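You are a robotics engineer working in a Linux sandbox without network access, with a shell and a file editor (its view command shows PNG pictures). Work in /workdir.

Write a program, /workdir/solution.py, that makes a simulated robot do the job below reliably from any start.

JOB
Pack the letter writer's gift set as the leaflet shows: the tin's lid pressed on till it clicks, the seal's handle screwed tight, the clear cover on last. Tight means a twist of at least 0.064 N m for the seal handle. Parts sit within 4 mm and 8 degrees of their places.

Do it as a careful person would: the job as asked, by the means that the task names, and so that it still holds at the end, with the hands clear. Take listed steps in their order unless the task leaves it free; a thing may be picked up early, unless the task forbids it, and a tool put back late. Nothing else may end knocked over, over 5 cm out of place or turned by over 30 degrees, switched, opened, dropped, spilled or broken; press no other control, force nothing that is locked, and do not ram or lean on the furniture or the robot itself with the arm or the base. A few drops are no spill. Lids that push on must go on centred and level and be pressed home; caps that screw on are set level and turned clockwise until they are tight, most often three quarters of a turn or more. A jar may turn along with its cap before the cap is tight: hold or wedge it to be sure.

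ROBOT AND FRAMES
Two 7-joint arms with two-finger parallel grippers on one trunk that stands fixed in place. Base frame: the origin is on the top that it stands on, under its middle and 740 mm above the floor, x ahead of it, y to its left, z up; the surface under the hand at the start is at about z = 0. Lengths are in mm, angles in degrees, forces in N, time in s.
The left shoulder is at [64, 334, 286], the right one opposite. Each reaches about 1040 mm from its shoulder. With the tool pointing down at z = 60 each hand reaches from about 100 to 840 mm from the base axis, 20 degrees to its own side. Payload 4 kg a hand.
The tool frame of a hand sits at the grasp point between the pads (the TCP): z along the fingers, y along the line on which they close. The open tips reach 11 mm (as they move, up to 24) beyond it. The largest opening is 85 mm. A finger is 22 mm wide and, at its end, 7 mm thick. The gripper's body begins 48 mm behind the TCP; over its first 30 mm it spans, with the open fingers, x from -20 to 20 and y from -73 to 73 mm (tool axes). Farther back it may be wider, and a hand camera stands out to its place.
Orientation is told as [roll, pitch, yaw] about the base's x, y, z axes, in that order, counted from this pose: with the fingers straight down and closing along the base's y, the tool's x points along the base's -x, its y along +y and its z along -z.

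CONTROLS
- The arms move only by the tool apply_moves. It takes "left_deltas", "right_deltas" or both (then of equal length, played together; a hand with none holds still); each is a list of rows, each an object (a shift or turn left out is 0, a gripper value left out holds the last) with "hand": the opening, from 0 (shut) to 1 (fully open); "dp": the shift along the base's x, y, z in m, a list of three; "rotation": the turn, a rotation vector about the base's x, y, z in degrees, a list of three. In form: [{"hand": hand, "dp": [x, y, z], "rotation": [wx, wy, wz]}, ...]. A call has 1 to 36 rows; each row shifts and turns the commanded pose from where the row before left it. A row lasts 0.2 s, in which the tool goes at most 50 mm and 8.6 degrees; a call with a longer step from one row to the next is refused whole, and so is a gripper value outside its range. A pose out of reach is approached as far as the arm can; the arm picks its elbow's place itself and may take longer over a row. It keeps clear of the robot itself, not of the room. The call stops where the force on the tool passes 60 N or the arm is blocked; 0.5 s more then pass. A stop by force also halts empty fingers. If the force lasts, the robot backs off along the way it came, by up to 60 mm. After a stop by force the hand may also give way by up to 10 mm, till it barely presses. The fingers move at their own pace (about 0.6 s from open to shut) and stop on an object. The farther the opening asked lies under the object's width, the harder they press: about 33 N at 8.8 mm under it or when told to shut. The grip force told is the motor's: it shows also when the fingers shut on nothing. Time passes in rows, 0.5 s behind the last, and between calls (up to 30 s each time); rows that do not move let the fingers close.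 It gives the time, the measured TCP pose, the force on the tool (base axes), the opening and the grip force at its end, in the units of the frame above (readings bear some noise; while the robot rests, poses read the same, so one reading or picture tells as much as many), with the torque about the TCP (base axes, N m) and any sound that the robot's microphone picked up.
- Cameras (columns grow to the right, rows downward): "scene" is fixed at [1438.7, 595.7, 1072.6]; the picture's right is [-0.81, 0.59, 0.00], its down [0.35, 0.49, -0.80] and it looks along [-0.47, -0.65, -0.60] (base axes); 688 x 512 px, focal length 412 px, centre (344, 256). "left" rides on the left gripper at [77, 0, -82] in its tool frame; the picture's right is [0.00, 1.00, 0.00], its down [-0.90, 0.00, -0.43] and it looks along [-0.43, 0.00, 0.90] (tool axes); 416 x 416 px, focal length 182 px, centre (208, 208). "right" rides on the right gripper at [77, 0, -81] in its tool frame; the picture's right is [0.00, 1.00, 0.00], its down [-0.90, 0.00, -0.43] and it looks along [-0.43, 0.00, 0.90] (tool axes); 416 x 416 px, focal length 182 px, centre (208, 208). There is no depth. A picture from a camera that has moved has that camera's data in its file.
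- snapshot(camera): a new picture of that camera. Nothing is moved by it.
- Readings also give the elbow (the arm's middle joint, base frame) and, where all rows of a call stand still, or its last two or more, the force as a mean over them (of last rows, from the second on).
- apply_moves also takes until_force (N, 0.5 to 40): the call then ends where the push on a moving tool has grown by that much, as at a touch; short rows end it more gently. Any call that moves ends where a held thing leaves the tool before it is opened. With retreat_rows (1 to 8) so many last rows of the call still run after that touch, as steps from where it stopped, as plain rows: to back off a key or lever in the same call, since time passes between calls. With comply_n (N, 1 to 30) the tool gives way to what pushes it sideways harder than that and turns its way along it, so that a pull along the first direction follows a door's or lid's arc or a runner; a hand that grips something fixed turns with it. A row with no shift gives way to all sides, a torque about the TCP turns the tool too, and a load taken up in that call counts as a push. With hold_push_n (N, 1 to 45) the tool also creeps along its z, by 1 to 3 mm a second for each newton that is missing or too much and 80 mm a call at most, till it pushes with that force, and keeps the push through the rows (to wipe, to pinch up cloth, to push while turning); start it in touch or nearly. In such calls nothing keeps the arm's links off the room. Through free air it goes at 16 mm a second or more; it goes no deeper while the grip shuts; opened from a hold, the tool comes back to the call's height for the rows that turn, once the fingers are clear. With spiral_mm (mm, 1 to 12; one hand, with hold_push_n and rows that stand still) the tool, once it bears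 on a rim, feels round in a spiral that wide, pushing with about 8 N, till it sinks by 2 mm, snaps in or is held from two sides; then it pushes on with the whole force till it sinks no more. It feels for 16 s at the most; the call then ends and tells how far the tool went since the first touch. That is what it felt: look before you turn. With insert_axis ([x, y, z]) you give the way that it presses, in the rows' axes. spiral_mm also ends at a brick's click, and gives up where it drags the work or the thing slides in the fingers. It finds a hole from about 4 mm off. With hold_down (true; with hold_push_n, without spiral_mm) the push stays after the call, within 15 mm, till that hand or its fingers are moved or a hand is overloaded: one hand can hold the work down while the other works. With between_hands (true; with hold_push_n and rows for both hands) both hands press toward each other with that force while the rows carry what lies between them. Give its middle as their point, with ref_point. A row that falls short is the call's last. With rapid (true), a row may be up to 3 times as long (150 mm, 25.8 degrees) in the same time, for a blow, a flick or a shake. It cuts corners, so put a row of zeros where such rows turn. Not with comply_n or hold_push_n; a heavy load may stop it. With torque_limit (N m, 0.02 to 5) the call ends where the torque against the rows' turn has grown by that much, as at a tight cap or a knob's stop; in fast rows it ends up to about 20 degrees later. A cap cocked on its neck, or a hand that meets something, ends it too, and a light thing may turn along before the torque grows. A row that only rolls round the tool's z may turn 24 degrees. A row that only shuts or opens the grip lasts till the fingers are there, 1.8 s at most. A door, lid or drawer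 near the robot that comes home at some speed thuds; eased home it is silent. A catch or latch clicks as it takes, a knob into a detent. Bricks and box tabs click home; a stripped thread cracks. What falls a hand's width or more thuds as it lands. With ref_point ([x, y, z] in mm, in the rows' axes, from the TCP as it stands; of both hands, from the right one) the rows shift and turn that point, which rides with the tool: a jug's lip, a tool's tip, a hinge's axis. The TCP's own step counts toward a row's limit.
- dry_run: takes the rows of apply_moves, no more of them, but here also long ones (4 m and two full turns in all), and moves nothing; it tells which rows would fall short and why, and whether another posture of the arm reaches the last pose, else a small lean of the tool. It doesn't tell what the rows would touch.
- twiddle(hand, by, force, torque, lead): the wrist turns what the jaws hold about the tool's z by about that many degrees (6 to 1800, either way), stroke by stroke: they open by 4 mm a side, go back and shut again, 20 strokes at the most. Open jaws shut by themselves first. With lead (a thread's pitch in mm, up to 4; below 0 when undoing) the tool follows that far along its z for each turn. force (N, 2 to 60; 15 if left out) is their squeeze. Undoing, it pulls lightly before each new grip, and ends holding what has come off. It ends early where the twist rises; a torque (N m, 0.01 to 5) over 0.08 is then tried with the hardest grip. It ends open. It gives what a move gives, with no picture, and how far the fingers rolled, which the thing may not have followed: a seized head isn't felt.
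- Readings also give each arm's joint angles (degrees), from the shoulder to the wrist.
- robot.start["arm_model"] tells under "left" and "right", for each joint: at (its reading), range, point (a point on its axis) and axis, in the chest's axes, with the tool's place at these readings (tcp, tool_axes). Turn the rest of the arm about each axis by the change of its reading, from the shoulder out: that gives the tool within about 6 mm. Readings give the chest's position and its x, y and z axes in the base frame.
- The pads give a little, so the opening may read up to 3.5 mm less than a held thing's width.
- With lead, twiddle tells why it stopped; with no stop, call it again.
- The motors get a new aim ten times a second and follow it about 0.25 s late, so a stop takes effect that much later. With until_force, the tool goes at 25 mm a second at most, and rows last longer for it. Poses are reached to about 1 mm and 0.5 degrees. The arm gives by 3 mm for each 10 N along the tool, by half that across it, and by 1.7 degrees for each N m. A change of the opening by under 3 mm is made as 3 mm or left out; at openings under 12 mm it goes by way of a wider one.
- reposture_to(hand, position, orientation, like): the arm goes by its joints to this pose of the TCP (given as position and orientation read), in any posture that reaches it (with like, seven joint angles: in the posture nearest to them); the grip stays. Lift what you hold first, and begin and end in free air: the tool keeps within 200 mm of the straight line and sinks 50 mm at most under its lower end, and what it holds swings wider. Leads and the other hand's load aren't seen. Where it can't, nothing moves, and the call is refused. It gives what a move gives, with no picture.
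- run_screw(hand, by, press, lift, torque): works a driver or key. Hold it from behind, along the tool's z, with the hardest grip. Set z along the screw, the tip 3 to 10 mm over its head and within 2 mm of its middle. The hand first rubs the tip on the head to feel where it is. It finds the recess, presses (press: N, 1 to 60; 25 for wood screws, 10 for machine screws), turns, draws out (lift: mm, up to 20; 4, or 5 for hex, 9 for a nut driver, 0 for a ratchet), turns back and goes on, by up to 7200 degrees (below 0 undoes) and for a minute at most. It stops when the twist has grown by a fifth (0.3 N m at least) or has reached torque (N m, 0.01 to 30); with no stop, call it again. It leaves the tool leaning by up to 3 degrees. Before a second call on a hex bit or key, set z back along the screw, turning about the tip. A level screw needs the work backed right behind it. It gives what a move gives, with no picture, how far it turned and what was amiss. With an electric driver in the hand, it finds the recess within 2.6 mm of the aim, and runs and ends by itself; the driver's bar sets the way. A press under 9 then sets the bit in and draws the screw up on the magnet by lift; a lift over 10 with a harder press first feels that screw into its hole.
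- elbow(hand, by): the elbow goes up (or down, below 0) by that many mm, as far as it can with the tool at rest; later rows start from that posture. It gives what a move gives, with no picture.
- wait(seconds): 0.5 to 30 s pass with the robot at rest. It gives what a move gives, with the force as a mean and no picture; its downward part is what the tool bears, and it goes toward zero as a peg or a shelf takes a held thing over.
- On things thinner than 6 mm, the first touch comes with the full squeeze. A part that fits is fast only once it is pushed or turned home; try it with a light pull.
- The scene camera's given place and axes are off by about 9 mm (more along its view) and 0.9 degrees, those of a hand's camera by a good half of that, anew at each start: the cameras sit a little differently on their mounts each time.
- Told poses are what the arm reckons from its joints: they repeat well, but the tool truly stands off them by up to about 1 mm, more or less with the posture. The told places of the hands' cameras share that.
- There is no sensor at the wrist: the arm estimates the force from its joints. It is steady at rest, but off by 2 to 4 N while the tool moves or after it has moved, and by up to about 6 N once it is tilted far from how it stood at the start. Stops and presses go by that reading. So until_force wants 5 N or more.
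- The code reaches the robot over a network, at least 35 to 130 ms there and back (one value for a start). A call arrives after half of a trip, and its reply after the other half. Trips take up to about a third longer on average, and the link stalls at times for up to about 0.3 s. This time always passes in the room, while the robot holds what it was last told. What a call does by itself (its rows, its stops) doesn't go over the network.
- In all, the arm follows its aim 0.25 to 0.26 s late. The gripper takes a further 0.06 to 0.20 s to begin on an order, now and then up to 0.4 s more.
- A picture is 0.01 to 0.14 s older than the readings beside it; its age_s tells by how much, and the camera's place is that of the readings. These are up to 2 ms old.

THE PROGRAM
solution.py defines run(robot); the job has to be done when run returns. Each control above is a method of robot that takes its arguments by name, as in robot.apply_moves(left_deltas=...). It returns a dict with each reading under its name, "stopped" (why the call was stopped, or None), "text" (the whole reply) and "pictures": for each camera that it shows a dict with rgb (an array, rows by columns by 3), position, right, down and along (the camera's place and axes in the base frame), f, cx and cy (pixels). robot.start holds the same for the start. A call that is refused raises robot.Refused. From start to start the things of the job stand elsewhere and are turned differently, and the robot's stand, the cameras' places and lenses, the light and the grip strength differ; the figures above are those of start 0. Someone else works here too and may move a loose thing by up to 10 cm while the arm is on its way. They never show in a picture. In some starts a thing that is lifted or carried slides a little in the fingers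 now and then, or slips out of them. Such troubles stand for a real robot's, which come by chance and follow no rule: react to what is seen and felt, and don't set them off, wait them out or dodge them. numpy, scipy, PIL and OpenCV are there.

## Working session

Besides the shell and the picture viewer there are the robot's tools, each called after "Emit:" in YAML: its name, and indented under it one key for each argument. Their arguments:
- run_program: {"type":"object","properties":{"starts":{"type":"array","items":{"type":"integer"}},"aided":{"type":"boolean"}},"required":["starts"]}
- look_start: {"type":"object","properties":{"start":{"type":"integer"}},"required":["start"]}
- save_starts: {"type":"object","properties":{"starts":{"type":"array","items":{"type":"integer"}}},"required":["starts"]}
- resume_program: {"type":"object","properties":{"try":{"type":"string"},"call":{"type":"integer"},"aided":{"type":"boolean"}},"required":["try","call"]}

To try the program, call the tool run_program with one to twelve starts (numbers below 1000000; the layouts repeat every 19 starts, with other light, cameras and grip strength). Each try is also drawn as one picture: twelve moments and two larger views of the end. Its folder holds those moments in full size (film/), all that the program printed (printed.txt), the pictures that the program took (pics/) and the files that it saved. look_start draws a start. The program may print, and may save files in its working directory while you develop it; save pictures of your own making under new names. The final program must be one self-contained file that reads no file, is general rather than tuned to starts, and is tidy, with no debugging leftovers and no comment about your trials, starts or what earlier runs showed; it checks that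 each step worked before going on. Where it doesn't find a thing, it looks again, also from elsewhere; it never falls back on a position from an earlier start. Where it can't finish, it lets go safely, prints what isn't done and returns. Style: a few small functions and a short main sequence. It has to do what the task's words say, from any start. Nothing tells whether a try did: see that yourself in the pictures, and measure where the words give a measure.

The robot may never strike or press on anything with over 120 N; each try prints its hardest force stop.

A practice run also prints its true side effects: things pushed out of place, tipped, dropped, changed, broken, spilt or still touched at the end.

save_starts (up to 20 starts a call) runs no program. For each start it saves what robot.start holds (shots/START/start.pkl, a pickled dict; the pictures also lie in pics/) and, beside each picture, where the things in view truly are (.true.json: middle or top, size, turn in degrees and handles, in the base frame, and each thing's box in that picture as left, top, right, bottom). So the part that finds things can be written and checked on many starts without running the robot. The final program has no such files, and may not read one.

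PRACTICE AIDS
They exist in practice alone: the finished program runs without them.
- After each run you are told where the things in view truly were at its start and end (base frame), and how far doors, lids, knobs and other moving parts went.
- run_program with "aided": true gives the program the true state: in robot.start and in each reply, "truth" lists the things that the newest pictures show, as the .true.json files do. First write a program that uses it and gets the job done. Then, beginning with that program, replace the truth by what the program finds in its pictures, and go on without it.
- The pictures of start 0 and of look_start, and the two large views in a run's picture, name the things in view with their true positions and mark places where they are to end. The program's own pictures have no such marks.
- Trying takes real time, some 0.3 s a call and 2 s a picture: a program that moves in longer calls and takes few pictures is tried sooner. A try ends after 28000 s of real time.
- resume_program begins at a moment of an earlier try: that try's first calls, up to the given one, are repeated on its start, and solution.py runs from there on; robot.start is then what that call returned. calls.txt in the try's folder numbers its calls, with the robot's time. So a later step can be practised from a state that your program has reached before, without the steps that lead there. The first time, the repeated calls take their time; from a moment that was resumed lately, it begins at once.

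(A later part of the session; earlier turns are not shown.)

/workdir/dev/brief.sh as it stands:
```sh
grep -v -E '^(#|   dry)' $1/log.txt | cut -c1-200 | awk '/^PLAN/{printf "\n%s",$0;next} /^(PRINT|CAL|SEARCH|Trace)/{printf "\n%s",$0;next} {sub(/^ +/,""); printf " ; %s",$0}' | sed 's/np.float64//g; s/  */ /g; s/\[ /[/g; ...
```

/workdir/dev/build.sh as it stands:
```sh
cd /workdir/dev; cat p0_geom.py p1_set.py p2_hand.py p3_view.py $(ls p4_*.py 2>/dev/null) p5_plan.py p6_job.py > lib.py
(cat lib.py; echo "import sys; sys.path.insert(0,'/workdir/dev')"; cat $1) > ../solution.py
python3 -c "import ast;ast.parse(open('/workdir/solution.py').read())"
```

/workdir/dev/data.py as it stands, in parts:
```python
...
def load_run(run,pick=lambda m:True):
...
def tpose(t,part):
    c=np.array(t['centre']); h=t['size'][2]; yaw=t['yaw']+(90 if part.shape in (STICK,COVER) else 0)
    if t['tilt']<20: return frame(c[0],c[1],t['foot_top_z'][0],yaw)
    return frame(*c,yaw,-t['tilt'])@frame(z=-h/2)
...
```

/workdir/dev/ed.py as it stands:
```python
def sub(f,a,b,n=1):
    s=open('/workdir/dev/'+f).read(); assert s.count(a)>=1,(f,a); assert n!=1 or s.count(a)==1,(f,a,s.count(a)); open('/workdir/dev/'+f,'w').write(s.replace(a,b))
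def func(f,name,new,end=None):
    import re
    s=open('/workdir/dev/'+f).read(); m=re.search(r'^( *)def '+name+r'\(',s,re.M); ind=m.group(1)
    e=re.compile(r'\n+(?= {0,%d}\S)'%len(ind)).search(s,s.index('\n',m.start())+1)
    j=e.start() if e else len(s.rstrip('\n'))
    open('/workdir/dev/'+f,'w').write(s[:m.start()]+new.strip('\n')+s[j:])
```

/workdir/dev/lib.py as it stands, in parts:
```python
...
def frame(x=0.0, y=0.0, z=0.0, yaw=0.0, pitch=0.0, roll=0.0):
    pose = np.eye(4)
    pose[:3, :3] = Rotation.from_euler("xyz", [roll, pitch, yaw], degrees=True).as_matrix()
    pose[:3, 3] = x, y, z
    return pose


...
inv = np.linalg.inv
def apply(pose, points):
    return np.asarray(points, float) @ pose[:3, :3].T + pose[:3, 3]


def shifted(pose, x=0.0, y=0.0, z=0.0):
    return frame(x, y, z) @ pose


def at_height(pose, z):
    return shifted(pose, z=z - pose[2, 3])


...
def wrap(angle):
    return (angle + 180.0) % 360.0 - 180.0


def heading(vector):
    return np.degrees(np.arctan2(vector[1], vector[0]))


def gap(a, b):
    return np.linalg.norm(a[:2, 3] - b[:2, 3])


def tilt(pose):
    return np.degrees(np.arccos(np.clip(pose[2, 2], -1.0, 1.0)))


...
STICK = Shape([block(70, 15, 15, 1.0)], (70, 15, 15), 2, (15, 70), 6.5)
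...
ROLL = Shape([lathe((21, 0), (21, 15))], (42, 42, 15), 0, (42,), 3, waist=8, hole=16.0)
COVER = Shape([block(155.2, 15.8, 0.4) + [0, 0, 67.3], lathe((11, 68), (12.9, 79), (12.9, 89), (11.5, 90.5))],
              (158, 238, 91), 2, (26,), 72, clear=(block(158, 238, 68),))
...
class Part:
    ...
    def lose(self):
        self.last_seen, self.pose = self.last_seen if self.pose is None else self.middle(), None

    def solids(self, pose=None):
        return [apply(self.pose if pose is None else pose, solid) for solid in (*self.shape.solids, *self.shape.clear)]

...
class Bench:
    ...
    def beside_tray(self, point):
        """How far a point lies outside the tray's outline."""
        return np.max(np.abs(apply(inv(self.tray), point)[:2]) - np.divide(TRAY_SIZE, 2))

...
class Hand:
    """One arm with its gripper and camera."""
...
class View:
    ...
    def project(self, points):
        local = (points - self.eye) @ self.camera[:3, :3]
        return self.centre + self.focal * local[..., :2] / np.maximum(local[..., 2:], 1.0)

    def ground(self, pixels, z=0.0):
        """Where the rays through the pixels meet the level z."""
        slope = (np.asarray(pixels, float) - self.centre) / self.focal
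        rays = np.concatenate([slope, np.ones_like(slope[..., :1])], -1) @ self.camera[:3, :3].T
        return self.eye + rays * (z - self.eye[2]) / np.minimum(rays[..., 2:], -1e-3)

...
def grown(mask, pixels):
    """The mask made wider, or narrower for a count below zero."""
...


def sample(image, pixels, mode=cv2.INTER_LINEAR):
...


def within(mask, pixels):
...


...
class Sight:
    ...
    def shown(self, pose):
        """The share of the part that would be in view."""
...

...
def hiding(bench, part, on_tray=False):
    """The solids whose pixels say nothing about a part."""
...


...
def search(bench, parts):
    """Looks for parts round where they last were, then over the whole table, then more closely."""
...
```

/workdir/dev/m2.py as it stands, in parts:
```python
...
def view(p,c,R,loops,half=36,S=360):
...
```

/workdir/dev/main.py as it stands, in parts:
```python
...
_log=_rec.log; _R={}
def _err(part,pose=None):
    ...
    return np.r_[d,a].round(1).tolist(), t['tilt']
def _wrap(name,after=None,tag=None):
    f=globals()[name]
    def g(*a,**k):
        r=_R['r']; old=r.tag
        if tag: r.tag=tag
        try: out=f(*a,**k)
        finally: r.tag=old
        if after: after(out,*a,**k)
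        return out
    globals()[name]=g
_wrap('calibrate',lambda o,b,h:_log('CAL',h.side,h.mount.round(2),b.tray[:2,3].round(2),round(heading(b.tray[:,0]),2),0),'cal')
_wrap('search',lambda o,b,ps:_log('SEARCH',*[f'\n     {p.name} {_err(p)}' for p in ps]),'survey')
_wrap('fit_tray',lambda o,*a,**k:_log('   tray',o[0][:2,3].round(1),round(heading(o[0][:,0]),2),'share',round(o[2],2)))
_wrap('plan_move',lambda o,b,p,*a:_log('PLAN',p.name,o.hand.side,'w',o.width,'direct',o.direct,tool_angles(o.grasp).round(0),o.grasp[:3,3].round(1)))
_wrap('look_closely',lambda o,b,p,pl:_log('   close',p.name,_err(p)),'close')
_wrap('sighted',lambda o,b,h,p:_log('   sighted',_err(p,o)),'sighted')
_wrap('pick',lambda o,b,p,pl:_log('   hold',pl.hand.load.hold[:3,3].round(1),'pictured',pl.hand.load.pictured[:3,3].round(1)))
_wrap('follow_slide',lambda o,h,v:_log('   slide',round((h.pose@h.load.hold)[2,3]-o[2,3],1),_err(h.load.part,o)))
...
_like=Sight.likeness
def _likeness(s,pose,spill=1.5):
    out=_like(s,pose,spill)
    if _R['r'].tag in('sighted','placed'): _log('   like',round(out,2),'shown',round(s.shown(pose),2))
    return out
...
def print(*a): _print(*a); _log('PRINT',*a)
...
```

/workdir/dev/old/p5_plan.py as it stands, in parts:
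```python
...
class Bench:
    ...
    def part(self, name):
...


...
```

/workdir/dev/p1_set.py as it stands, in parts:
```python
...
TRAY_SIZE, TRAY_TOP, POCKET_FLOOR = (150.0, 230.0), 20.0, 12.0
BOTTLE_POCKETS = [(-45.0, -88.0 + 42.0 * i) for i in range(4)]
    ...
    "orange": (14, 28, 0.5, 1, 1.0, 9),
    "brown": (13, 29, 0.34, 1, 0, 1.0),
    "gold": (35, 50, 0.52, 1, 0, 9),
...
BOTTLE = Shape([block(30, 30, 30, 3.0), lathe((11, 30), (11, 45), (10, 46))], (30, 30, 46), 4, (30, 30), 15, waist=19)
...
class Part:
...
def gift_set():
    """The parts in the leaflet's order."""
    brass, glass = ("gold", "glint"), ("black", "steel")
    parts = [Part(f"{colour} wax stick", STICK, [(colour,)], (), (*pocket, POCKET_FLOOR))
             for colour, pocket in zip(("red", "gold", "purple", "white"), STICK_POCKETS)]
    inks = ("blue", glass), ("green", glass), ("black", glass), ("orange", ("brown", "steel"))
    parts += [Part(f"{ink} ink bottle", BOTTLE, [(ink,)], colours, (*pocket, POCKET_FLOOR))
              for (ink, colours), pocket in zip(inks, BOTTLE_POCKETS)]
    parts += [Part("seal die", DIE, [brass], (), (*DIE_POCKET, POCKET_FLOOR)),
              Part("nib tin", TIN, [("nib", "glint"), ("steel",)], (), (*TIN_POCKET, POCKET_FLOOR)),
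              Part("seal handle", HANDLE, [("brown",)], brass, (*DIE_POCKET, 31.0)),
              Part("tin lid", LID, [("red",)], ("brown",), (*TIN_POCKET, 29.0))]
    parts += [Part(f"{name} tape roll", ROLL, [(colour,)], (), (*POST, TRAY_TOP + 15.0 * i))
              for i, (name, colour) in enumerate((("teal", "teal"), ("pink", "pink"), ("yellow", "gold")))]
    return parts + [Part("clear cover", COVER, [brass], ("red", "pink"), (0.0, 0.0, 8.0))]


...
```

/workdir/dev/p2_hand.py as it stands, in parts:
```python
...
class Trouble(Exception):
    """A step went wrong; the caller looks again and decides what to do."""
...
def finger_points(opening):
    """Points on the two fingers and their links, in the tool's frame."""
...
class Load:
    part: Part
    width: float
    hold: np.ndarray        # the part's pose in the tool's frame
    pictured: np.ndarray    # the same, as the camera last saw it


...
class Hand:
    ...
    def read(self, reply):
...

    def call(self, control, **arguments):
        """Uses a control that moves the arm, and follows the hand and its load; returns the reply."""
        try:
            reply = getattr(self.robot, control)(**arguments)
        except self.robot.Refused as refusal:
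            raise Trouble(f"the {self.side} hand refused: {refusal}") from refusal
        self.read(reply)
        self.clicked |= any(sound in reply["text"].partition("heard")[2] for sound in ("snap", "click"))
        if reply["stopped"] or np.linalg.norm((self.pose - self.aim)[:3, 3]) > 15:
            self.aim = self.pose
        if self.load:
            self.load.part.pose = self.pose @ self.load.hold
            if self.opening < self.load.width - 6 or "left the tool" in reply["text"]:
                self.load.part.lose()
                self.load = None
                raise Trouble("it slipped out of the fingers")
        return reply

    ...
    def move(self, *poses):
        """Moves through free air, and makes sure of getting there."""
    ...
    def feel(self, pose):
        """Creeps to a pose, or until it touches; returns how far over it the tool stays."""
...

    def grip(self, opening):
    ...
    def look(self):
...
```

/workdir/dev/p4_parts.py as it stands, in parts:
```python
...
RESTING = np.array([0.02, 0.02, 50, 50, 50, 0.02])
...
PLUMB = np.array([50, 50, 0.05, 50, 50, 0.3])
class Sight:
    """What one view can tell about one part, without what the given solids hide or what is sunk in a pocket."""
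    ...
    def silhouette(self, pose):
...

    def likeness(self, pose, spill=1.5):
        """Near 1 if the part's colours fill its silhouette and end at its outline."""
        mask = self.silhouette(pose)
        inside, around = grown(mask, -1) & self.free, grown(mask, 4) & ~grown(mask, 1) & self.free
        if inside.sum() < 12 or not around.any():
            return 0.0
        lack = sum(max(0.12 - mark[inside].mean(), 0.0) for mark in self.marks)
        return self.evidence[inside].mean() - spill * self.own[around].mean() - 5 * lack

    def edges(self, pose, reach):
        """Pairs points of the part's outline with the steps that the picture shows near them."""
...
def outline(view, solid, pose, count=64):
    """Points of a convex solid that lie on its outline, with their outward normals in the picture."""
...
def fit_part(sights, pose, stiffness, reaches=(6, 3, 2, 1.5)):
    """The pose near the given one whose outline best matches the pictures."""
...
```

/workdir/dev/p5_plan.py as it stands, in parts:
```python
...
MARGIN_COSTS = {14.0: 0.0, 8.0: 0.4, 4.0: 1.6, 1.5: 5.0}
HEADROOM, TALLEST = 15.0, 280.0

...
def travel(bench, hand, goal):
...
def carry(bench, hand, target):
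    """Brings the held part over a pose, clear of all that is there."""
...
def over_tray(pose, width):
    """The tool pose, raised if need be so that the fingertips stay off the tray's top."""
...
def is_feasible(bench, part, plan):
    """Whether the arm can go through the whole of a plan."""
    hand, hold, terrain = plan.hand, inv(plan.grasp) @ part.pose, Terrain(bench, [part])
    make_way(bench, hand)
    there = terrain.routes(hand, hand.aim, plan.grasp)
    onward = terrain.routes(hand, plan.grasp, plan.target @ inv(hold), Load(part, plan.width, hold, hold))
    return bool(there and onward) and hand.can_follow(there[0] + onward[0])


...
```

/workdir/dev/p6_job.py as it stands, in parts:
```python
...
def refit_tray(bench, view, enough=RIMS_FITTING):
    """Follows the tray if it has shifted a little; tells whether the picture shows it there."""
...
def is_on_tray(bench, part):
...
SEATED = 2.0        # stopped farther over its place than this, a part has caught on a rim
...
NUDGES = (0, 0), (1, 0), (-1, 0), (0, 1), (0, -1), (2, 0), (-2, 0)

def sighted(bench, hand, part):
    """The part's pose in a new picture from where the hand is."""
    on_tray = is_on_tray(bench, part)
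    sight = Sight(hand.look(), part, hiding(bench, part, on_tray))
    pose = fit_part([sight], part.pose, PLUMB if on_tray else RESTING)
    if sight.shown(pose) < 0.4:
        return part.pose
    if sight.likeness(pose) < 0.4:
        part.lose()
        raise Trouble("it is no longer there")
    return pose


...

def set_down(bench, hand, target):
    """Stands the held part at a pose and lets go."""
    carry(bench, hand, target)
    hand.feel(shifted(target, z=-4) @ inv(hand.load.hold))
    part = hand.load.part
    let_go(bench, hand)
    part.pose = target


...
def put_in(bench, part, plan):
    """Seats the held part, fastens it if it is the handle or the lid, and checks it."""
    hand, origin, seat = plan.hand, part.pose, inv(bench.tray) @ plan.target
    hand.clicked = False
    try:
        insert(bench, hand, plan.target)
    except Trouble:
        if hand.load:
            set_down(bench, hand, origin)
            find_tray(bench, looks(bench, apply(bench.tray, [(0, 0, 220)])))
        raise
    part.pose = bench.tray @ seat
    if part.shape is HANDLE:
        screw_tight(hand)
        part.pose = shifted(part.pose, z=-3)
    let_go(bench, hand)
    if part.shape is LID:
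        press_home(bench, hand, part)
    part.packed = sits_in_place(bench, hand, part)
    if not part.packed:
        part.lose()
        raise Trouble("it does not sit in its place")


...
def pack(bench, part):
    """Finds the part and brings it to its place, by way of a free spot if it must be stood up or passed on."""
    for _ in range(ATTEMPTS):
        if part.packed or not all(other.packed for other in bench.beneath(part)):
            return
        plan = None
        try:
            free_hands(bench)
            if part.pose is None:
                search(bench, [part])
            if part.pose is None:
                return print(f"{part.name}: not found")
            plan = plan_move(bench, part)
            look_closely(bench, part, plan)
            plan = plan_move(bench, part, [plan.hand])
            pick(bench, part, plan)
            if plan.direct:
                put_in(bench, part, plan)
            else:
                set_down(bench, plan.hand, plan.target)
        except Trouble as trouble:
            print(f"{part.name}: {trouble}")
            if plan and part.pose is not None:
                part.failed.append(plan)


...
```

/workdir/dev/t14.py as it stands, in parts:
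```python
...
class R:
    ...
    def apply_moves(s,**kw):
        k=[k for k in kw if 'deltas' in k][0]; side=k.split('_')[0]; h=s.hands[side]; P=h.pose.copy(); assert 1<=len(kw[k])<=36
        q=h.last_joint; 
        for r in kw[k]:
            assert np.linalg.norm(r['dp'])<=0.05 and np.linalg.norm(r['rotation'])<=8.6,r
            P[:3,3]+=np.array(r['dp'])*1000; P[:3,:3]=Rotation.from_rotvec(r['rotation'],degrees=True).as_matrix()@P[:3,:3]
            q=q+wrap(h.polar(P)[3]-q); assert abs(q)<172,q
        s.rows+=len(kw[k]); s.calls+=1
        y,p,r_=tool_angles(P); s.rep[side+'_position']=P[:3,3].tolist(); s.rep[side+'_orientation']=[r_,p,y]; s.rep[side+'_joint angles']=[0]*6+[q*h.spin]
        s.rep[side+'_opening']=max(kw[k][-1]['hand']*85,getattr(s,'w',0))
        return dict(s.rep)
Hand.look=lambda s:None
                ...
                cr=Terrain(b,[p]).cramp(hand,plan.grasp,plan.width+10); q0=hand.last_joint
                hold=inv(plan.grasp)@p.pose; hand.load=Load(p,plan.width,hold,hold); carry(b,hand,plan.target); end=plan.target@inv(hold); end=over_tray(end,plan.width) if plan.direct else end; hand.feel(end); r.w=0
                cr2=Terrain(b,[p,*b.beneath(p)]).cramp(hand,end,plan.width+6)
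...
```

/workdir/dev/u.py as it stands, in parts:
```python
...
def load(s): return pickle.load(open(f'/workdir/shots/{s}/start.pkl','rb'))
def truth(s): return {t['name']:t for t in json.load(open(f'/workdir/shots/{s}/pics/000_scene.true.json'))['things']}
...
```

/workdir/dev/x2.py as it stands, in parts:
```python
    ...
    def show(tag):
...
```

```bash
cd /workdir/dev; python3 - <<'EOF'
from ed import *
sub('p1_set.py','''    "brown":''','''    "amber": (14, 28, 0.62, 1, 0.4, 9),
    "brown":''')
sub('p1_set.py','''    inks = ("blue", glass), ("green", glass), ("black", glass), ("orange", ("brown", "steel"))
    parts += [Part(f"{ink} ink bottle", BOTTLE, [(ink,)], colours, (*pocket, POCKET_FLOOR))
              for (ink, colours), pocket in zip(inks, BOTTLE_POCKETS)]
''','''    inks = (("blue",), glass), (("green",), glass), (("black",), glass), (("orange", "amber"), ("brown", "steel"))
    parts += [Part(f"{ink[0]} ink bottle", BOTTLE, [ink], colours, (*pocket, POCKET_FLOOR))
              for (ink, colours), pocket in zip(inks, BOTTLE_POCKETS)]
''')
func('p4_parts.py','likeness','''
    def likeness(self, pose, spill=1.5, marked=True):
        """Near 1 if the part's colours fill its silhouette and end at its outline, and if its marks show."""
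        mask = self.silhouette(pose)
        inside, around = grown(mask, -1) & self.free, grown(mask, 4) & ~grown(mask, 1) & self.free
        if inside.sum() < 12 or not around.any():
            return 0.0
        lack = marked * sum(max(0.12 - mark[inside].mean(), 0.0) for mark in self.marks)
        return self.evidence[inside].mean() - spill * self.own[around].mean() - 5 * lack
''')
EOF
sed -i 's/def _likeness(s,pose,spill=1.5):/def _likeness(s,pose,*a,**k):/; s/out=_like(s,pose,spill)/out=_like(s,pose,*a,**k)/' main.py
sh build.sh main.py
cat > t24.py <<'EOF'
from data import *
import sys
def agree(s,pose):
    pts,found,n=s.edges(pose,1.5); miss=((s.view.project(apply(pose,pts))-found)*n).sum(1)
    allp=np.vstack([outline(s.view,so,pose)[0] for so in s.solids]); px=s.view.project(apply(pose,allp)); 
    return (np.abs(miss)<1).sum()/max(within(s.free,px).sum(),1)
for run in sys.argv[1:]:
    V=load_run(run,lambda m:m['tag'] in('cal','sighted','above')); P=gift_set(); last=None; seen=set()
    for v in V:
        if v.meta['tag']=='sighted': last=v; continue
        if v.meta['tag']!='above' or last.k in seen: continue
        seen.add(last.k)
        p=min((p for p in P if p.name in last.meta['truth']),key=lambda p:np.linalg.norm(np.array(last.meta['truth'][p.name]['centre'])[:2]-last.tool[:2,3]))
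        T0=tpose(last.meta['truth'][p.name],p); pict=inv(last.tool)@fit_part([Sight(last,p)],T0,RESTING); before=v.tool@pict; s=Sight(v,p)
        true=(v.tool@inv(last.tool)@T0)[2,3]-tpose(v.meta['truth'][p.name],p)[2,3]
        F=[fit_part([s],shifted(before,z=-d),PLUMB) for d in (0,6,12)]
        R=[(before[2,3]-f[2,3],s.likeness(f),agree(s,f)) for f in F]
        a=max(R,key=lambda r:r[1])[0]; b=max(R,key=lambda r:r[2])[0]
        if max(abs(a-true),abs(b-true),abs(R[0][0]-true))>2: print(run,v.k,p.name,'true',round(true,1),np.round(R,2).tolist())
EOF
python3 t24.py 010_start0 014_start6 014_start1 014_start3 014_start5 013_start11 013_start14
```

```text
010_start0 51 blue ink bottle true 10.0 [[-5.73, 0.19, 0.19], [10.82, 0.85, 0.28], [10.83, 0.84, 0.29]]
014_start6 36 blue ink bottle true 17.3 [[-1.74, 0.18, 0.2], [1.72, 0.11, 0.18], [16.22, 0.84, 0.19]]
014_start5 71 green ink bottle true 0.0 [[-6.02, 0.44, 0.26], [-4.52, 0.35, 0.26], [20.86, 0.31, 0.14]]
014_start5 76 black ink bottle true -0.4 [[3.55, 0.57, 0.14], [4.05, 0.51, 0.17], [6.22, 0.22, 0.19]]
014_start5 105 tin lid true 0.2 [[1.03, 0.72, 0.96], [1.01, 0.73, 0.91], [4.06, 0.74, 0.38]]
013_start11 54 blue ink bottle true 0.0 [[0.01, 0.05, 0.5], [6.07, 0.22, 0.16], [7.49, 0.28, 0.17]]
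013_start14 51 blue ink bottle true -0.5 [[0.21, 0.02, 0.46], [0.19, 0.02, 0.49], [13.58, 0.27, 0.18]]
013_start14 87 black ink bottle true -4.4 [[-0.98, 0.58, 0.26], [-0.47, 0.55, 0.24], [20.35, 0.11, 0.11]]
```

```bash
cd /workdir/dev; sed -i 's/s.likeness(f),/s.likeness(f,0.0),/; s/if max(abs(a-true),abs(b-true),abs(R\[0\]\[0\]-true))>2:/if max(abs(a-true),abs(R[0][0]-true))>2:/' t24.py; python3 t24.py 010_start0 014_start6 014_start1 014_start3 014_start5 014_start9 014_start10 013_start11 013_start14 013_start2 013_start17 013_start4 013_start8; python3 t22.py 014_start5 green 69 70 71
```

```text
010_start0 51 blue ink bottle true 10.0 [[-5.73, 0.71, 0.19], [10.82, 0.93, 0.28], [10.83, 0.93, 0.29]]
014_start6 36 blue ink bottle true 17.3 [[-1.74, 0.88, 0.2], [1.72, 0.86, 0.18], [16.22, 0.91, 0.19]]
014_start3 82 tin lid true 0.1 [[-0.65, 0.7, 0.64], [-0.61, 0.7, 0.64], [6.37, 0.71, 0.4]]
014_start5 71 green ink bottle true 0.0 [[-6.02, 0.94, 0.26], [-4.52, 0.94, 0.26], [20.86, 0.86, 0.14]]
014_start5 76 black ink bottle true -0.4 [[3.55, 0.77, 0.14], [4.05, 0.77, 0.17], [6.22, 0.75, 0.19]]
014_start5 105 tin lid true 0.2 [[1.03, 0.72, 0.96], [1.01, 0.73, 0.91], [4.06, 0.74, 0.38]]
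014_start9 50 black ink bottle true 0.6 [[-1.83, 0.9, 0.31], [-0.87, 0.91, 0.37], [-0.32, 0.91, 0.38]]
014_start9 78 tin lid true 0.3 [[-0.59, 0.85, 0.86], [-0.62, 0.85, 0.86], [4.58, 0.85, 0.3]]
014_start10 21 red wax stick true 0.9 [[-4.47, 0.96, 0.75], [-4.28, 0.96, 0.75], [0.18, 0.96, 0.47]]
014_start10 31 purple wax stick true -0.5 [[1.68, 0.99, 0.87], [1.7, 0.99, 0.87], [1.68, 0.99, 0.87]]
014_start10 58 orange ink bottle true 0.4 [[-1.67, 0.93, 0.35], [-1.64, 0.93, 0.34], [5.49, 0.9, 0.08]]
013_start11 69 orange ink bottle true -0.1 [[-0.08, 0.86, 0.5], [-0.09, 0.86, 0.5], [5.49, 0.86, 0.19]]
013_start14 87 black ink bottle true -4.4 [[-0.98, 0.77, 0.26], [-0.47, 0.76, 0.24], [20.35, 0.57, 0.11]]
013_start2 44 purple wax stick true -0.3 [[-3.58, 0.97, 0.71], [-3.59, 0.97, 0.71], [-0.38, 0.98, 0.74]]
013_start2 71 black ink bottle true 0.3 [[-2.02, 0.89, 0.34], [-1.03, 0.9, 0.3], [-0.6, 0.91, 0.32]]
013_start2 76 orange ink bottle true -0.5 [[-0.43, 0.85, 0.45], [-0.34, 0.85, 0.47], [5.69, 0.86, 0.19]]
013_start2 94 seal handle true -0.2 [[-0.38, 0.94, 0.21], [7.19, 0.94, 0.1], [6.95, 0.94, 0.09]]
013_start2 99 tin lid true -0.1 [[-0.35, 0.74, 0.86], [-0.35, 0.75, 0.86], [2.88, 0.75, 0.33]]
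013_start17 46 black ink bottle true -0.3 [[-4.02, 0.93, 0.27], [-2.07, 0.94, 0.25], [30.37, 0.71, 0.11]]
013_start17 76 tin lid true -0.1 [[-0.51, 0.75, 0.84], [-0.52, 0.75, 0.84], [3.08, 0.75, 0.36]]
013_start4 83 tin lid true 0.4 [[-1.75, 0.73, 0.47], [-1.74, 0.73, 0.47], [9.15, 0.74, 0.18]]
013_start8 41 gold wax stick true 1.8 [[-0.5, 0.96, 0.72], [-0.49, 0.96, 0.75], [-0.49, 0.96, 0.78]]
013_start8 46 purple wax stick true -0.3 [[-2.51, 0.97, 0.73], [-2.45, 0.97, 0.7], [-1.09, 0.97, 0.56]]
69 0.93859255 0.004098360655737705 0.8911111111111111 [[35.41, 36.66, 39.21], [0.26, 0.28, 0.29], [0.7, 0.89, 0.99]]
70 0.960105 0.008356545961002786 0.8941382327209099 [[35.09, 36.52, 38.87], [0.27, 0.28, 0.29], [0.74, 0.85, 0.93]]
71 0.91411716 0.39502762430939226 0.8789335664335665 [[36.09, 38.58, 230.79], [0.17, 0.25, 0.27], [0.56, 0.88, 1.28]]
```

View /workdir/pics/a.png

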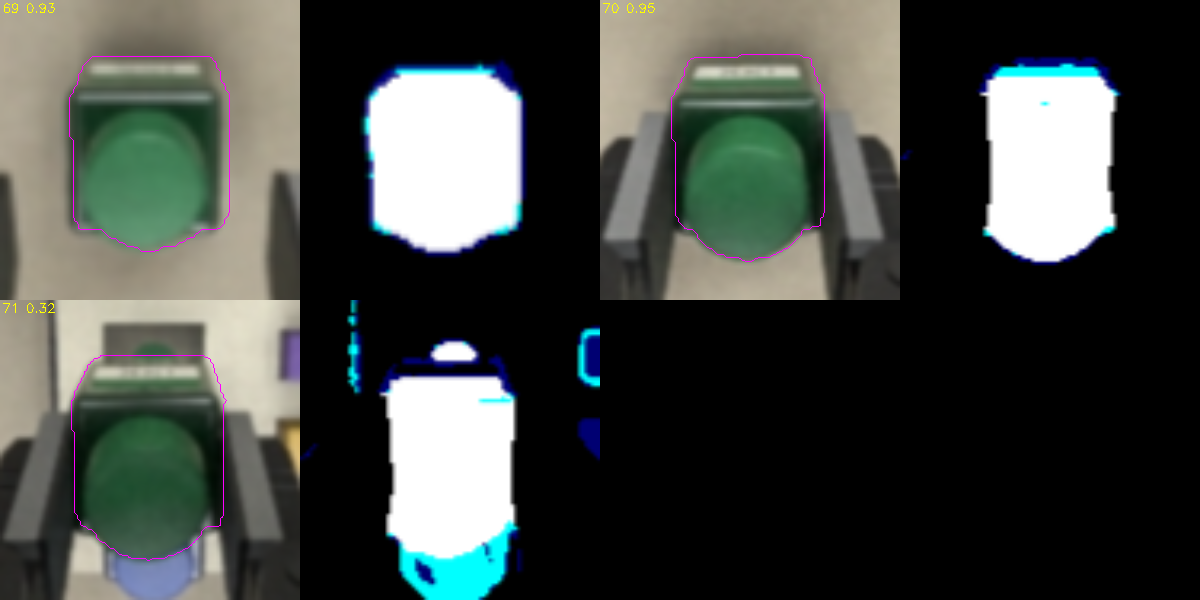

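```bash
cd /workdir/dev; cat > t25.py <<'EOF'
from data import *
import sys,os
from scipy.spatial import ConvexHull
def surface(view,solids,pixels):
    rays=view.ground(pixels,view.eye[2]-1)-view.eye; depth=np.full(len(rays),np.inf)
    for solid in solids:
        planes=ConvexHull(solid).equations; facing=rays@planes[:,:3].T
        meet=-(planes@np.r_[view.eye,1])/facing
        enter,leave=np.where(facing<0,meet,0).max(1),np.where(facing>0,meet,np.inf).min(1)
        depth=np.minimum(depth,np.where(enter<leave,enter,np.inf))
    return (view.eye+rays*depth[:,None])[np.isfinite(depth)]
if not os.path.exists('slides.pkl'):
  D=[]
  for run in sys.argv[1:]:
    V=load_run(run,lambda m:m['tag'] in('cal','sighted','above')); P=gift_set(); last=None; seen=set()
    for v in V:
        if v.meta['tag']=='sighted': last=v; continue
        if v.meta['tag']!='above' or last.k in seen: continue
        seen.add(last.k)
        p=min((p for p in P if p.name in last.meta['truth']),key=lambda p:np.linalg.norm(np.array(last.meta['truth'][p.name]['centre'])[:2]-last.tool[:2,3]))
        T0=tpose(last.meta['truth'][p.name],p); pose=fit_part([Sight(last,p)],T0,RESTING); T1=tpose(v.meta['truth'][p.name],p); B=v.tool@inv(last.tool)@T0
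        true=B[2,3]-T1[2,3]; tw=wrap(heading(T1[:,0])-heading(B[:,0]))
        old=(v.tool@inv(last.tool)@pose)[2,3]-fit_part([Sight(v,p)],v.tool@inv(last.tool)@pose,PLUMB)[2,3]
        for w in (last,v): w.free; w.__dict__.pop('hsv',None); w.meta=None; w.rgb=w.rgb.astype(np.float16)
        D.append((run,P.index(p),last,v,pose,true,tw,old))
  pickle.dump(D,open('slides.pkl','wb'))
EOF
python3 t25.py 010_start0 014_start6 014_start1 014_start3 014_start5 014_start9 014_start10 013_start11 013_start14 013_start2 013_start17 013_start4 013_start8; ls -la slides.pkl
cat > t26.py <<'EOF'
from t25 import *
D=pickle.load(open('slides.pkl','rb')); P=gift_set()
def tone(c,w):
    l=np.log(c+12); m=l.mean(-1,keepdims=True); return l-m+w*m
for w,tol,grow in ((1,.15,0),(.4,.08,0),(.25,.05,0),(.4,.08,-1),(.4,.2,0)):
    E=[]
    for run,i,a,b,pose,true,tw,old in D:
        p=P[i]; ra,rb=a.rgb.astype(np.float32),b.rgb.astype(np.float32)
        s=Sight.__new__(Sight); s.view,s.part,s.solids=a,p,p.shape.solids
        px=np.argwhere(grown(s.silhouette(pose),grow)&a.free)[::3,::-1]
        pts=surface(a,[apply(pose,so) for so in p.shape.solids],px); ref=tone(sample(ra,a.project(pts)),w); pts=apply(b.tool@inv(a.tool),pts)
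        ds=np.arange(-2,20.1,.5); C=[]
        for d in ds:
            diff=tone(sample(rb,b.project(pts-[0,0,d])),w)-ref; diff-=np.median(diff,axis=0)
            C.append(np.log1p((diff**2).sum(1)/tol**2).mean())
        E.append(ds[np.argmin(C)]-true)
    E=np.array(E); print(w,tol,grow,'rms',E.std().round(2),'n>2',(abs(E)>2).sum(),'of',len(E),[(D[k][0][-2:],P[D[k][1]].name[:8],round(float(D[k][5]),1),round(float(E[k]),1)) for k in np.argsort(-abs(E))[:9]])
E=np.array([d[7]-d[5] for d in D]); print('old',E.std(),(abs(E)>2).sum())
EOF
python3 t26.py
```

```text
-rw-r--r-- 1 agent agent 514091384 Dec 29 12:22 slides.pkl
1 0.15 0 rms 2.95 n>2 25 of 212 [('17', 'seal die', 0.1, 19.9), ('10', 'seal die', 0.7, 19.3), ('14', 'seal die', -0.3, 17.8), ('t0', 'seal die', 0.2, 14.3), ('t4', 'white wa', -0.0, 12.0), ('14', 'clear co', 0.8, 11.7), ('10', 'tin lid', 0.3, 6.2), ('t8', 'clear co', 0.6, 4.9), ('14', 'black in', -4.4, 4.4)]
0.4 0.08 0 rms 1.32 n>2 17 of 212 [('t4', 'white wa', -0.0, 11.5), ('14', 'black in', -4.4, 4.4), ('t6', 'white wa', 1.3, 4.2), ('t8', 'gold wax', 1.8, -3.8), ('t8', 'clear co', 0.6, 2.9), ('14', 'purple w', 1.3, -2.8), ('t2', 'clear co', 0.3, 2.7), ('t1', 'gold wax', 0.6, -2.6), ('10', 'orange i', 0.4, -2.4)]
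0.25 0.05 0 rms 1.33 n>2 17 of 212 [('t4', 'white wa', -0.0, 12.0), ('14', 'black in', -4.4, 4.4), ('t6', 'white wa', 1.3, 4.2), ('t8', 'gold wax', 1.8, -3.8), ('t8', 'clear co', 0.6, 2.9), ('t1', 'gold wax', 0.6, -2.6), ('10', 'orange i', 0.4, -2.4), ('t9', 'white wa', 0.1, 2.4), ('14', 'purple w', 1.3, -2.3)]
0.4 0.08 -1 rms 1.38 n>2 20 of 212 [('t4', 'white wa', -0.0, 11.5), ('14', 'black in', -4.4, 4.4), ('t6', 'white wa', 1.3, 4.2), ('t8', 'gold wax', 1.8, -3.8), ('t2', 'white wa', 0.2, 3.3), ('10', 'seal die', 0.7, 3.3), ('t9', 'white wa', 0.1, 2.9), ('t8', 'clear co', 0.6, 2.9), ('14', 'purple w', 1.3, -2.8)]
0.4 0.2 0 rms 1.84 n>2 14 of 212 [('17', 'seal die', 0.1, 19.9), ('t4', 'white wa', -0.0, 10.0), ('t6', 'white wa', 1.3, 4.2), ('14', 'black in', -4.4, 3.9), ('t8', 'gold wax', 1.8, -3.8), ('t9', 'white wa', 0.1, 2.9), ('t8', 'clear co', 0.6, 2.9), ('14', 'purple w', 1.3, -2.8), ('t1', 'gold wax', 0.6, -2.6)]
old 1.9958900917848001 15
```

```bash
cd /workdir/dev; rm slides.pkl; grep -h -B1 "slipped out" ../runs/01[034]*/log.txt | grep '^#' | sed 's/.*op=/op=/; s/q=\[[^]]*\]//' | cut -c1-170; echo; python3 - <<'EOF'
import glob,re
G=[]
for f in glob.glob('/workdir/runs/01[034]*/log.txt'):
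    held=False
    for l in open(f):
        if l.startswith('   hold'): held=True
        m=re.search(r'op=([\d.]+) g=([\d.]+)',l)
        if held and m:
            op,g=map(float,m.groups())
            if g<3 : held=False
            else: G.append((g,op,f[-22:-8]))
print(sorted(set(G))[:25])
EOF
```

```text
op=30.8 g=0.1  stopped in row 13 (right hand): the held thing left the tool; the commanded pose is now the measured one
op=21.1 g=0.0  stopped in row 8 (left hand): the held thing left the tool; the commanded pose is now the measured one
op=20.9 g=0.0  stopped in row 1 (left hand): the held thing left the tool; the commanded pose is now the measured one
op=33.6 g=0.1  stopped in row 15 (right hand): the held thing left the tool; the commanded pose is now the measured one
op=22.1 g=2.8  stopped in row 6 (right hand): the held thing left the tool; the commanded pose is now the measured one
op=31.2 g=0.3  stopped in row 14 (left hand): the held thing left the tool; the commanded pose is now the measured one
op=5.6 g=0.1  stopped in row 24 (right hand): the held thing left the tool; the commanded pose is now the measured one
op=20.8 g=0.0  stopped in row 13 (left hand): the held thing left the tool; the commanded pose is now the measured one
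op=5.5 g=0.0  stopped in row 12 (left hand): the held thing left the tool; the commanded pose is now the measured one
op=21.6 g=1.4  stopped in row 6 (right hand): the held thing left the tool; the commanded pose is now the measured one
op=12.8 g=0.2  stopped in row 5 (left hand): the held thing left the tool; the commanded pose is now the measured one

[(14.7, 26.4, 'uns/014_start6'), (14.8, 26.4, 'uns/014_start6'), (15.0, 26.4, 'uns/014_start6'), (15.1, 26.4, 'uns/014_start6'), (16.5, 26.9, 'uns/014_start6'), (16.6, 26.9, 'uns/014_start6'), (16.8, 26.9, 'uns/014_start6'), (16.8, 27.2, 'uns/014_start6'), (17.2, 26.9, 'uns/014_start6'), (17.2, 27.2, 'uns/014_start6'), (17.3, 26.9, 'uns/014_start6'), (17.4, 27.2, 'uns/014_start6'), (17.5, 27.2, 'uns/014_start6'), (17.6, 27.2, 'uns/014_start6'), (17.7, 27.2, 'uns/014_start6'), (18.1, 14.9, 'uns/010_start7'), (18.3, 14.9, 'uns/010_start7'), (18.5, 14.9, 'uns/010_start7'), (18.6, 15.1, 'uns/010_start7'), (18.7, 30.0, 'uns/010_start7'), (18.8, 14.9, 'uns/010_start7'), (18.8, 15.1, 'uns/010_start7'), (18.9, 14.8, 'uns/013_start4'), (18.9, 14.9, 'uns/010_start7'), (19.1, 14.8, 'uns/013_start4')]
```

```bash
cd /workdir/dev; for r in ../runs/01[034]*; do sh brief.sh $r | sed 's/tray \[[^;]*;//g' | python3 -c "
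import sys,re
for l in sys.stdin:
    m=re.search(r'hold \[([^]]*)\] pictured \[([^]]*)\]',l)
    if not m: continue
    h,p=[list(map(float,g.split())) for g in m.groups()]
    s=re.search(r'slide \S+ \(\[([^]]*)\]',l)
    if 'cover' in l or h[0]==p[0] and abs(h[0])>2.4 and ' -0. 0.]' in l[:70]: print('$r'[-10:],l[5:22],h,p,re.findall(r'sighted \(\[([^]]*)\]',l),s and s[1],re.findall(r'felt \[([^]]*)\]',l)[2:])
"; done
```

```text
010_start0 clear cover right [0.7, -0.1, 96.1] [0.7, -0.1, 96.1] ['0.8,-0.5,-0.5,-0.6', '0.5,0.1,-0.5,-0.5'] 1.1,-0.7,-0.3,-0.0 ['0.8 0.3 3.3']
13_start11 clear cover right [0.1, -0.6, 95.4] [0.1, -0.6, 95.4] ['-0.7,0.4,-0.5,0.3', '-1.0,1.0,-0.5,0.4'] -0.5,0.1,0.1,0.7 ['0.2 0.5 3. ']
13_start14 black ink bottle  [3.9, -1.5, 38.5] [3.9, -2.4, 38.5] ['-0.2,-0.9,3.4,0.1', '-0.2,-3.5,3.4,-1.1'] -0.3,-3.5,3.5,0.1 ['0.9 0.3 14.6', '-0.9 0.3 0.6', '0.1 -0.8 14.3', '-0.7 0.1 0.4', '0.8 0.4 14.4', '0. -0.6 -0. ', '0.3 -0.2 14. ', '-0.8 -0.2 -0.2', '0.4 0. 13.9', '-0.2 -0.1 0.2', '0.1 -0.3 13.8', '-0.1 -0.2 -0.7', '-0.1 -0.1 13.8', '0.3 -0. 9.9']
13_start14 clear cover right [0.1, 0.4, 96.0] [0.1, 0.4, 96.0] ['0.2,-0.7,-0.5,0.0', '0.1,-0.9,-0.5,0.1'] 1.2,-0.3,0.3,0.8 ['0.2 0.8 3.2']
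13_start17 clear cover right [0.0, 0.5, 96.0] [0.0, 0.5, 96.0] ['1.0,0.5,-0.5,-0.1', '1.3,0.2,-0.5,-0.1'] 1.7,-0.2,-0.1,-0.0 ['0.2 0.7 2.9']
013_start2 clear cover right [-0.3, -0.4, 95.6] [-0.3, -0.4, 95.6] ['0.2,0.4,-0.5,0.1', '-0.4,1.0,-0.5,0.0'] -0.4,-1.0,-1.3,-0.0 ['-0. -0.2 2.9']
013_start4 clear cover right [0.3, -0.7, 95.7] [0.3, -0.7, 95.7] ['-0.2,0.5,-0.5,0.1', '-0.3,0.4,-0.5,0.3'] -0.3,0.8,-0.7,-0.2 ['0.2 -0.1 2.9']
013_start8 clear cover right [-0.3, -0.1, 96.0] [-0.3, -0.1, 96.0] ['-0.1,-0.1,-0.5,0.1', '-0.0,-0.9,-0.5,0.1'] 0.7,-0.8,-0.7,0.6 ['-0.3 0.7 2.8']
014_start1 clear cover right [0.9, 0.2, 96.0] [0.9, 0.2, 96.0] ['0.4,-0.1,-0.5,-0.2', '0.1,-0.4,-0.5,-0.1'] 1.1,-0.2,-0.6,-0.4 ['0.3 -0.1 3.2']
14_start10 clear cover right [0.5, -0.9, 96.4] [0.5, -0.9, 96.4] ['-0.6,0.6,-0.5,0.0', '-0.2,0.2,-0.5,0.2'] 0.1,0.5,-0.3,0.0 ['0.4 0.9 2.8']
014_start3 clear cover right [0.0, -0.3, 96.5] [0.0, -0.3, 96.5] ['0.6,0.4,-0.5,-0.1', '0.5,-0.4,-0.5,-0.0'] 0.3,0.6,0.0,-0.3 ['0.2 0.2 3.2']
014_start5 white wax stick l [-5.0, 0.0, 30.8] [-5.0, 0.1, 30.8] ['-4.1,2.6,-0.5,0.3', '-4.8,3.0,-0.5,-0.9'] -5.9,-0.1,-0.1,0.0 ['-0.2 0.4 4.5', '0.6 -0.7 0.5', '-0.4 0. 4.5', '-0.6 0.2 -0.7', '0.7 0.4 4.7', '-0.8 0.3 0.3', '1.1 0.1 4.6', '0.4 -0.6 -0.2', '-0.1 -0.3 4.3', '0.3 -0.1 -0.5', '-0.3 0.1 4.4', '-0.1 0.2 -0.1', '0.1 -0.1 4.5', '-0.1 0. 4.4']
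014_start5 clear cover right [0.5, -0.2, 95.9] [0.5, -0.2, 95.9] ['-0.1,0.4,-0.5,0.4', '-0.0,0.1,-0.5,0.3'] 0.1,0.4,-0.2,0.6 ['-0.6 1. 3.2']
014_start9 clear cover right [1.0, -0.4, 95.9] [1.0, -0.4, 95.9] ['0.4,0.0,-0.5,-0.5', '0.3,-0.1,-0.5,-0.4'] 0.7,0.2,-0.2,0.6 ['0.4 0.5 3.1']
```

```bash
cd /workdir/dev; cat > t27.py <<'EOF'
import glob,pickle,numpy as np
from lib import *
for run in sorted(glob.glob('/workdir/runs/01[034]*')):
    M=[m for m in pickle.load(open(run+'/meta.pkl','rb')) if m['tag'] in('sighted','above')]
    a=[m for m in M if m['tag']=='sighted'][-1]; b=M[-1]
    y=lambda m:m['truth']['clear cover']['yaw']-m['rep'][m['side']+'_orientation'][2]
    print(run[-10:],round(wrap(y(b)-y(a)),1),b['truth']['clear cover']['tilt'],b['truth']['clear cover']['yaw'])
EOF
python3 t27.py
```

```text
010_start0 -0.4 0 87.0
10_start15 3.1 0 -110.0
010_start7 -12.5 0 127.0
13_start11 -0.3 0 134.0
13_start14 -0.6 0 89.0
13_start17 0.0 0 90.0
013_start2 0.3 0 132.0
013_start4 0.4 0 135.0
013_start8 -0.2 1 -94.0
014_start1 0.2 0 -90.0
14_start10 0.2 0 90.0
014_start3 0.3 0 90.0
014_start5 -0.1 0 90.0
014_start6 0.0 0 135.0
014_start9 -0.8 0 135.0
```

```bash
cd /workdir/dev; python3 - <<'EOF'
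from ed import *
import re
sub('p2_hand.py','''    pictured: np.ndarray    # the same, as the camera last saw it
''','')
sub('p2_hand.py','''        if self.load:
            self.load.part.pose = self.pose @ self.load.hold
            if self.opening < self.load.width - 6 or "left the tool" in reply["text"]:
                self.load.part.lose()
                self.load = None
                raise Trouble("it slipped out of the fingers")
''','''        if load := self.load:
            load.part.pose = self.pose @ load.hold
            if reply[f"{self.side}_gripper_force"] < 5 or "left the tool" in reply["text"]:
                load.part.lose()
                self.load = None
                self.grip(load.width + 6)
                raise Trouble("it slipped out of the fingers")
''')
sub('p5_plan.py','Load(part, plan.width, hold, hold)','Load(part, plan.width, hold)')
sub('p5_plan.py','HEADROOM, TALLEST = 15.0','HEADROOM, TALLEST = 19.0')
s=open('p6_job.py').read()
a=s.index('def sighted('); b=s.index('def set_down(')
s=s[:a]+'''def is_still_there(bench, hand, part):
    """Whether a new picture from where the hand is agrees with the part's pose."""
    on_tray = is_on_tray(bench, part)
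    sight = Sight(hand.look(), part, hiding(bench, part, on_tray))
    pose = fit_part([sight], part.pose, PLUMB if on_tray else RESTING)
    return sight.shown(pose) < 0.4 or gap(pose, part.pose) < 5.5 and sight.likeness(pose, marked=False) > 0.4


def pick(bench, part, plan):
    """Takes the part, making sure that it is still there and that the fingers have it."""
    hand = plan.hand
    hand.jaws = plan.width + 10
    tips = apply(plan.grasp, finger_points(plan.width))[:, 2].min()
    travel(bench, hand, shifted(plan.grasp, z=np.vstack(part.solids())[:, 2].max() + 8 - tips))
    if not is_still_there(bench, hand, part):
        part.lose()
        raise Trouble("it is no longer there")
    if hand.feel(plan.grasp) > 3:
        raise Trouble("something is in the fingers' way")
    hand.grip(plan.width - 9)
    if not -5 < hand.opening - plan.width < 3:
        raise Trouble("the fingers missed it")
    hold = inv(plan.grasp) @ part.pose
    hold[::2, 3] = (inv(hand.pose) @ part.pose)[::2, 3]     # across the fingers, they centre it
    hand.load = Load(part, plan.width, hold)


def insert(bench, hand, seat):
    """Lowers the held part into its seat on the tray; where it meets a rim, lifts it and tries a little aside."""
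    load = hand.load
    carry(bench, hand, bench.tray @ seat)
    above = hand.aim[2, 3]
    for nudge in NUDGES:
        if not refit_tray(bench, hand.look()):
            raise Trouble("the tray is not where it was")
        end = bench.tray @ seat @ inv(load.hold) @ frame(*nudge)
        if hand.feel(at_height(end, above - 5)) < 2:
            hand.feel(over_tray(shifted(end, z=-3), load.width))
        if hand.pose[2, 3] - over_tray(end, load.width)[2, 3] < SEATED:
            return
        hand.move(at_height(hand.aim, above))
    raise Trouble("it does not go in")


'''+s[b:]
open('p6_job.py','w').write(s)
sub('p6_job.py','insert(bench, hand, plan.target)','insert(bench, hand, seat)')
sub('p6_job.py','''            if plan and part.pose is not None:
                part.failed.append(plan)''','''            part.failed += [plan] if plan else []''')
m=open('main.py').read()
m=m.replace("_wrap('sighted',lambda o,b,h,p:_log('   sighted',_err(p,o)),'sighted')","_wrap('is_still_there',lambda o,b,h,p:_log('   still',o,_err(p)),'sighted')")
m=m.replace(",'pictured',pl.hand.load.pictured[:3,3].round(1)","")
m=re.sub(r"_wrap\('follow_slide'.*\n","_wrap('refit_tray',lambda o,b,v,*a:_log('   tray',o,b.tray[:2,3].round(1).tolist(),round(heading(b.tray[:,0]),1),'load',v.hand.load and _err(v.hand.load.part)))\n",m)
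m=re.sub(r"_wrap\('fit_tray'.*\n","",m)
open('main.py','w').write(m)
EOF
sed -i 's/Load(p,plan.width,hold,hold)/Load(p,plan.width,hold)/; s/return dict(s.rep)/s.rep[side+"_gripper_force"]=30; s.rep["stopped"]=None; return dict(s.rep)/' t14.py; sh build.sh main.py; python3 t14.py 0 6 9 2>&1 | tail -30
```

```text
0 [(170, 79), (200, 43), (150, -35), (170, -73)] [(170, -79), (200, -42), (150, 35), (170, 93)] 5 179 1.4
   seal handle  l w=24 direct=False lean=40/-44 q=31/79 cramp=0.4/0.0 zl=75 rows=64 t=0.6/1.4
   total rows 1128 calls 153
6 [(170, -92), (200, -46), (150, 34), (170, 81)] [(170, 76), (200, 26), (150, -36), (170, -77)] 5 134 1.4
   green ink bo r w=30 direct=True lean=-15/-15 q=-69/-55 cramp=0.0/0.0 zl=75 rows=81 t=0.2/0.6
   seal handle  l w=24 direct=False lean=-42/42 q=87/52 cramp=0.4/0.0 zl=75 rows=58 t=0.5/1.1
   teal tape ro r w=42 direct=True lean=15/15 q=-12/-30 cramp=0.0/0.4 zl=115 rows=83 t=0.3/0.8
   yellow tape  r w=42 direct=True lean=15/15 q=16/6 cramp=0.0/0.4 zl=115 rows=57 t=0.3/0.8
   total rows 1228 calls 159
9 [(170, -72), (200, -46), (150, 34), (170, 81)] [(170, 77), (200, 26), (150, -36), (170, -77)] 5 133 1.3
   orange ink b l w=30 direct=True lean=-15/-15 q=49/10 cramp=0.4/0.0 zl=75 rows=105 t=0.2/0.6
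   seal handle  r w=24 direct=False lean=-34/50 q=86/-82 cramp=0.0/0.0 zl=75 rows=108 t=0.7/1.4
   yellow tape  r w=42 direct=True lean=15/15 q=11/-31 cramp=0.0/0.4 zl=115 rows=59 t=0.3/0.8
   total rows 1281 calls 159
```

```bash
cd /workdir/dev; cat > stress.py <<'EOF'

# practice only: opens the fingers on the way now and then, to exercise the recovery
import random as _random
_S={'rng':None,'on':False,'count':{}}
_carry=carry
def carry(bench,hand,target):
    if _S['rng'] is None: _S['rng']=_random.Random(int(abs(bench.tray[0,3])*1000)+int(_time.time()))
    n=hand.load.part.name; c=_S['count']
    _S['on']=c.get(n,0)<1 and _S['rng'].random()<CHANCE(hand.load.part) and bench.beside_tray(target[:3,3])<0
    if _S['on']: c[n]=c.get(n,0)+1; _S['bench']=bench
    try: _carry(bench,hand,target)
    finally: _S['on']=False
_call=Hand.call
def _c(s,control,**kw):
    k=s.side+'_deltas'
    if _S['on'] and k in kw and s.load:
        rows=kw[k]; P=(s.pose@s.load.hold)[:3,3]+np.cumsum([r['dp'] for r in rows],axis=0)*1000
        near=[i for i,p in enumerate(P) if _S['bench'].beside_tray(p)<(110 if s.load.part.shape is COVER else 10)]
        if near:
            i=_S['rng'].choice(near); _S['on']=False
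            rows=[dict(r) for r in rows[:i+2]]
            for r in rows[i:]: r['hand']=(s.load.width+5)/85
            _log('PRINT DROP',s.load.part.name,apply(inv(_S['bench'].tray),P[i]).round(0))
            rep=dict(s.robot.apply_moves(**{k:rows})); s.read(rep); s.aim=s.pose
            load=s.load; load.part.pose=s.pose@load.hold; load.part.lose(); s.load=None; s.grip(load.width+6)
            raise Trouble('dropped on purpose')
    return _call(s,control,**kw)
Hand.call=_c
CHANCE=lambda p:{STICK:.2,BOTTLE:.25,ROLL:.3,COVER:0.0}.get(p.shape,.4)
EOF
cat main.py stress.py > ms.py; python3 - <<'EOF'
from ed import *
sub('main.py',"*[f'\\n     {p.name} {_err(p)}' for p in ps])","*[f'\\n     {p.name} {_err(p)}' for p in ps],*[_true(b,p) for p in ps if len(ps)==1])")
sub('main.py',"def _wrap(","def _true(b,p):\n    t=_R['r'].truth.get(p.name)\n    return t and ('true',apply(inv(b.tray),t['centre']).round(0).tolist(),t['tilt'],'fit tilt',p.pose is not None and round(tilt(p.pose)))\ndef _wrap(")
EOF
cat main.py stress.py > ms.py; sh build.sh ms.py
```

```text
(no output)
```

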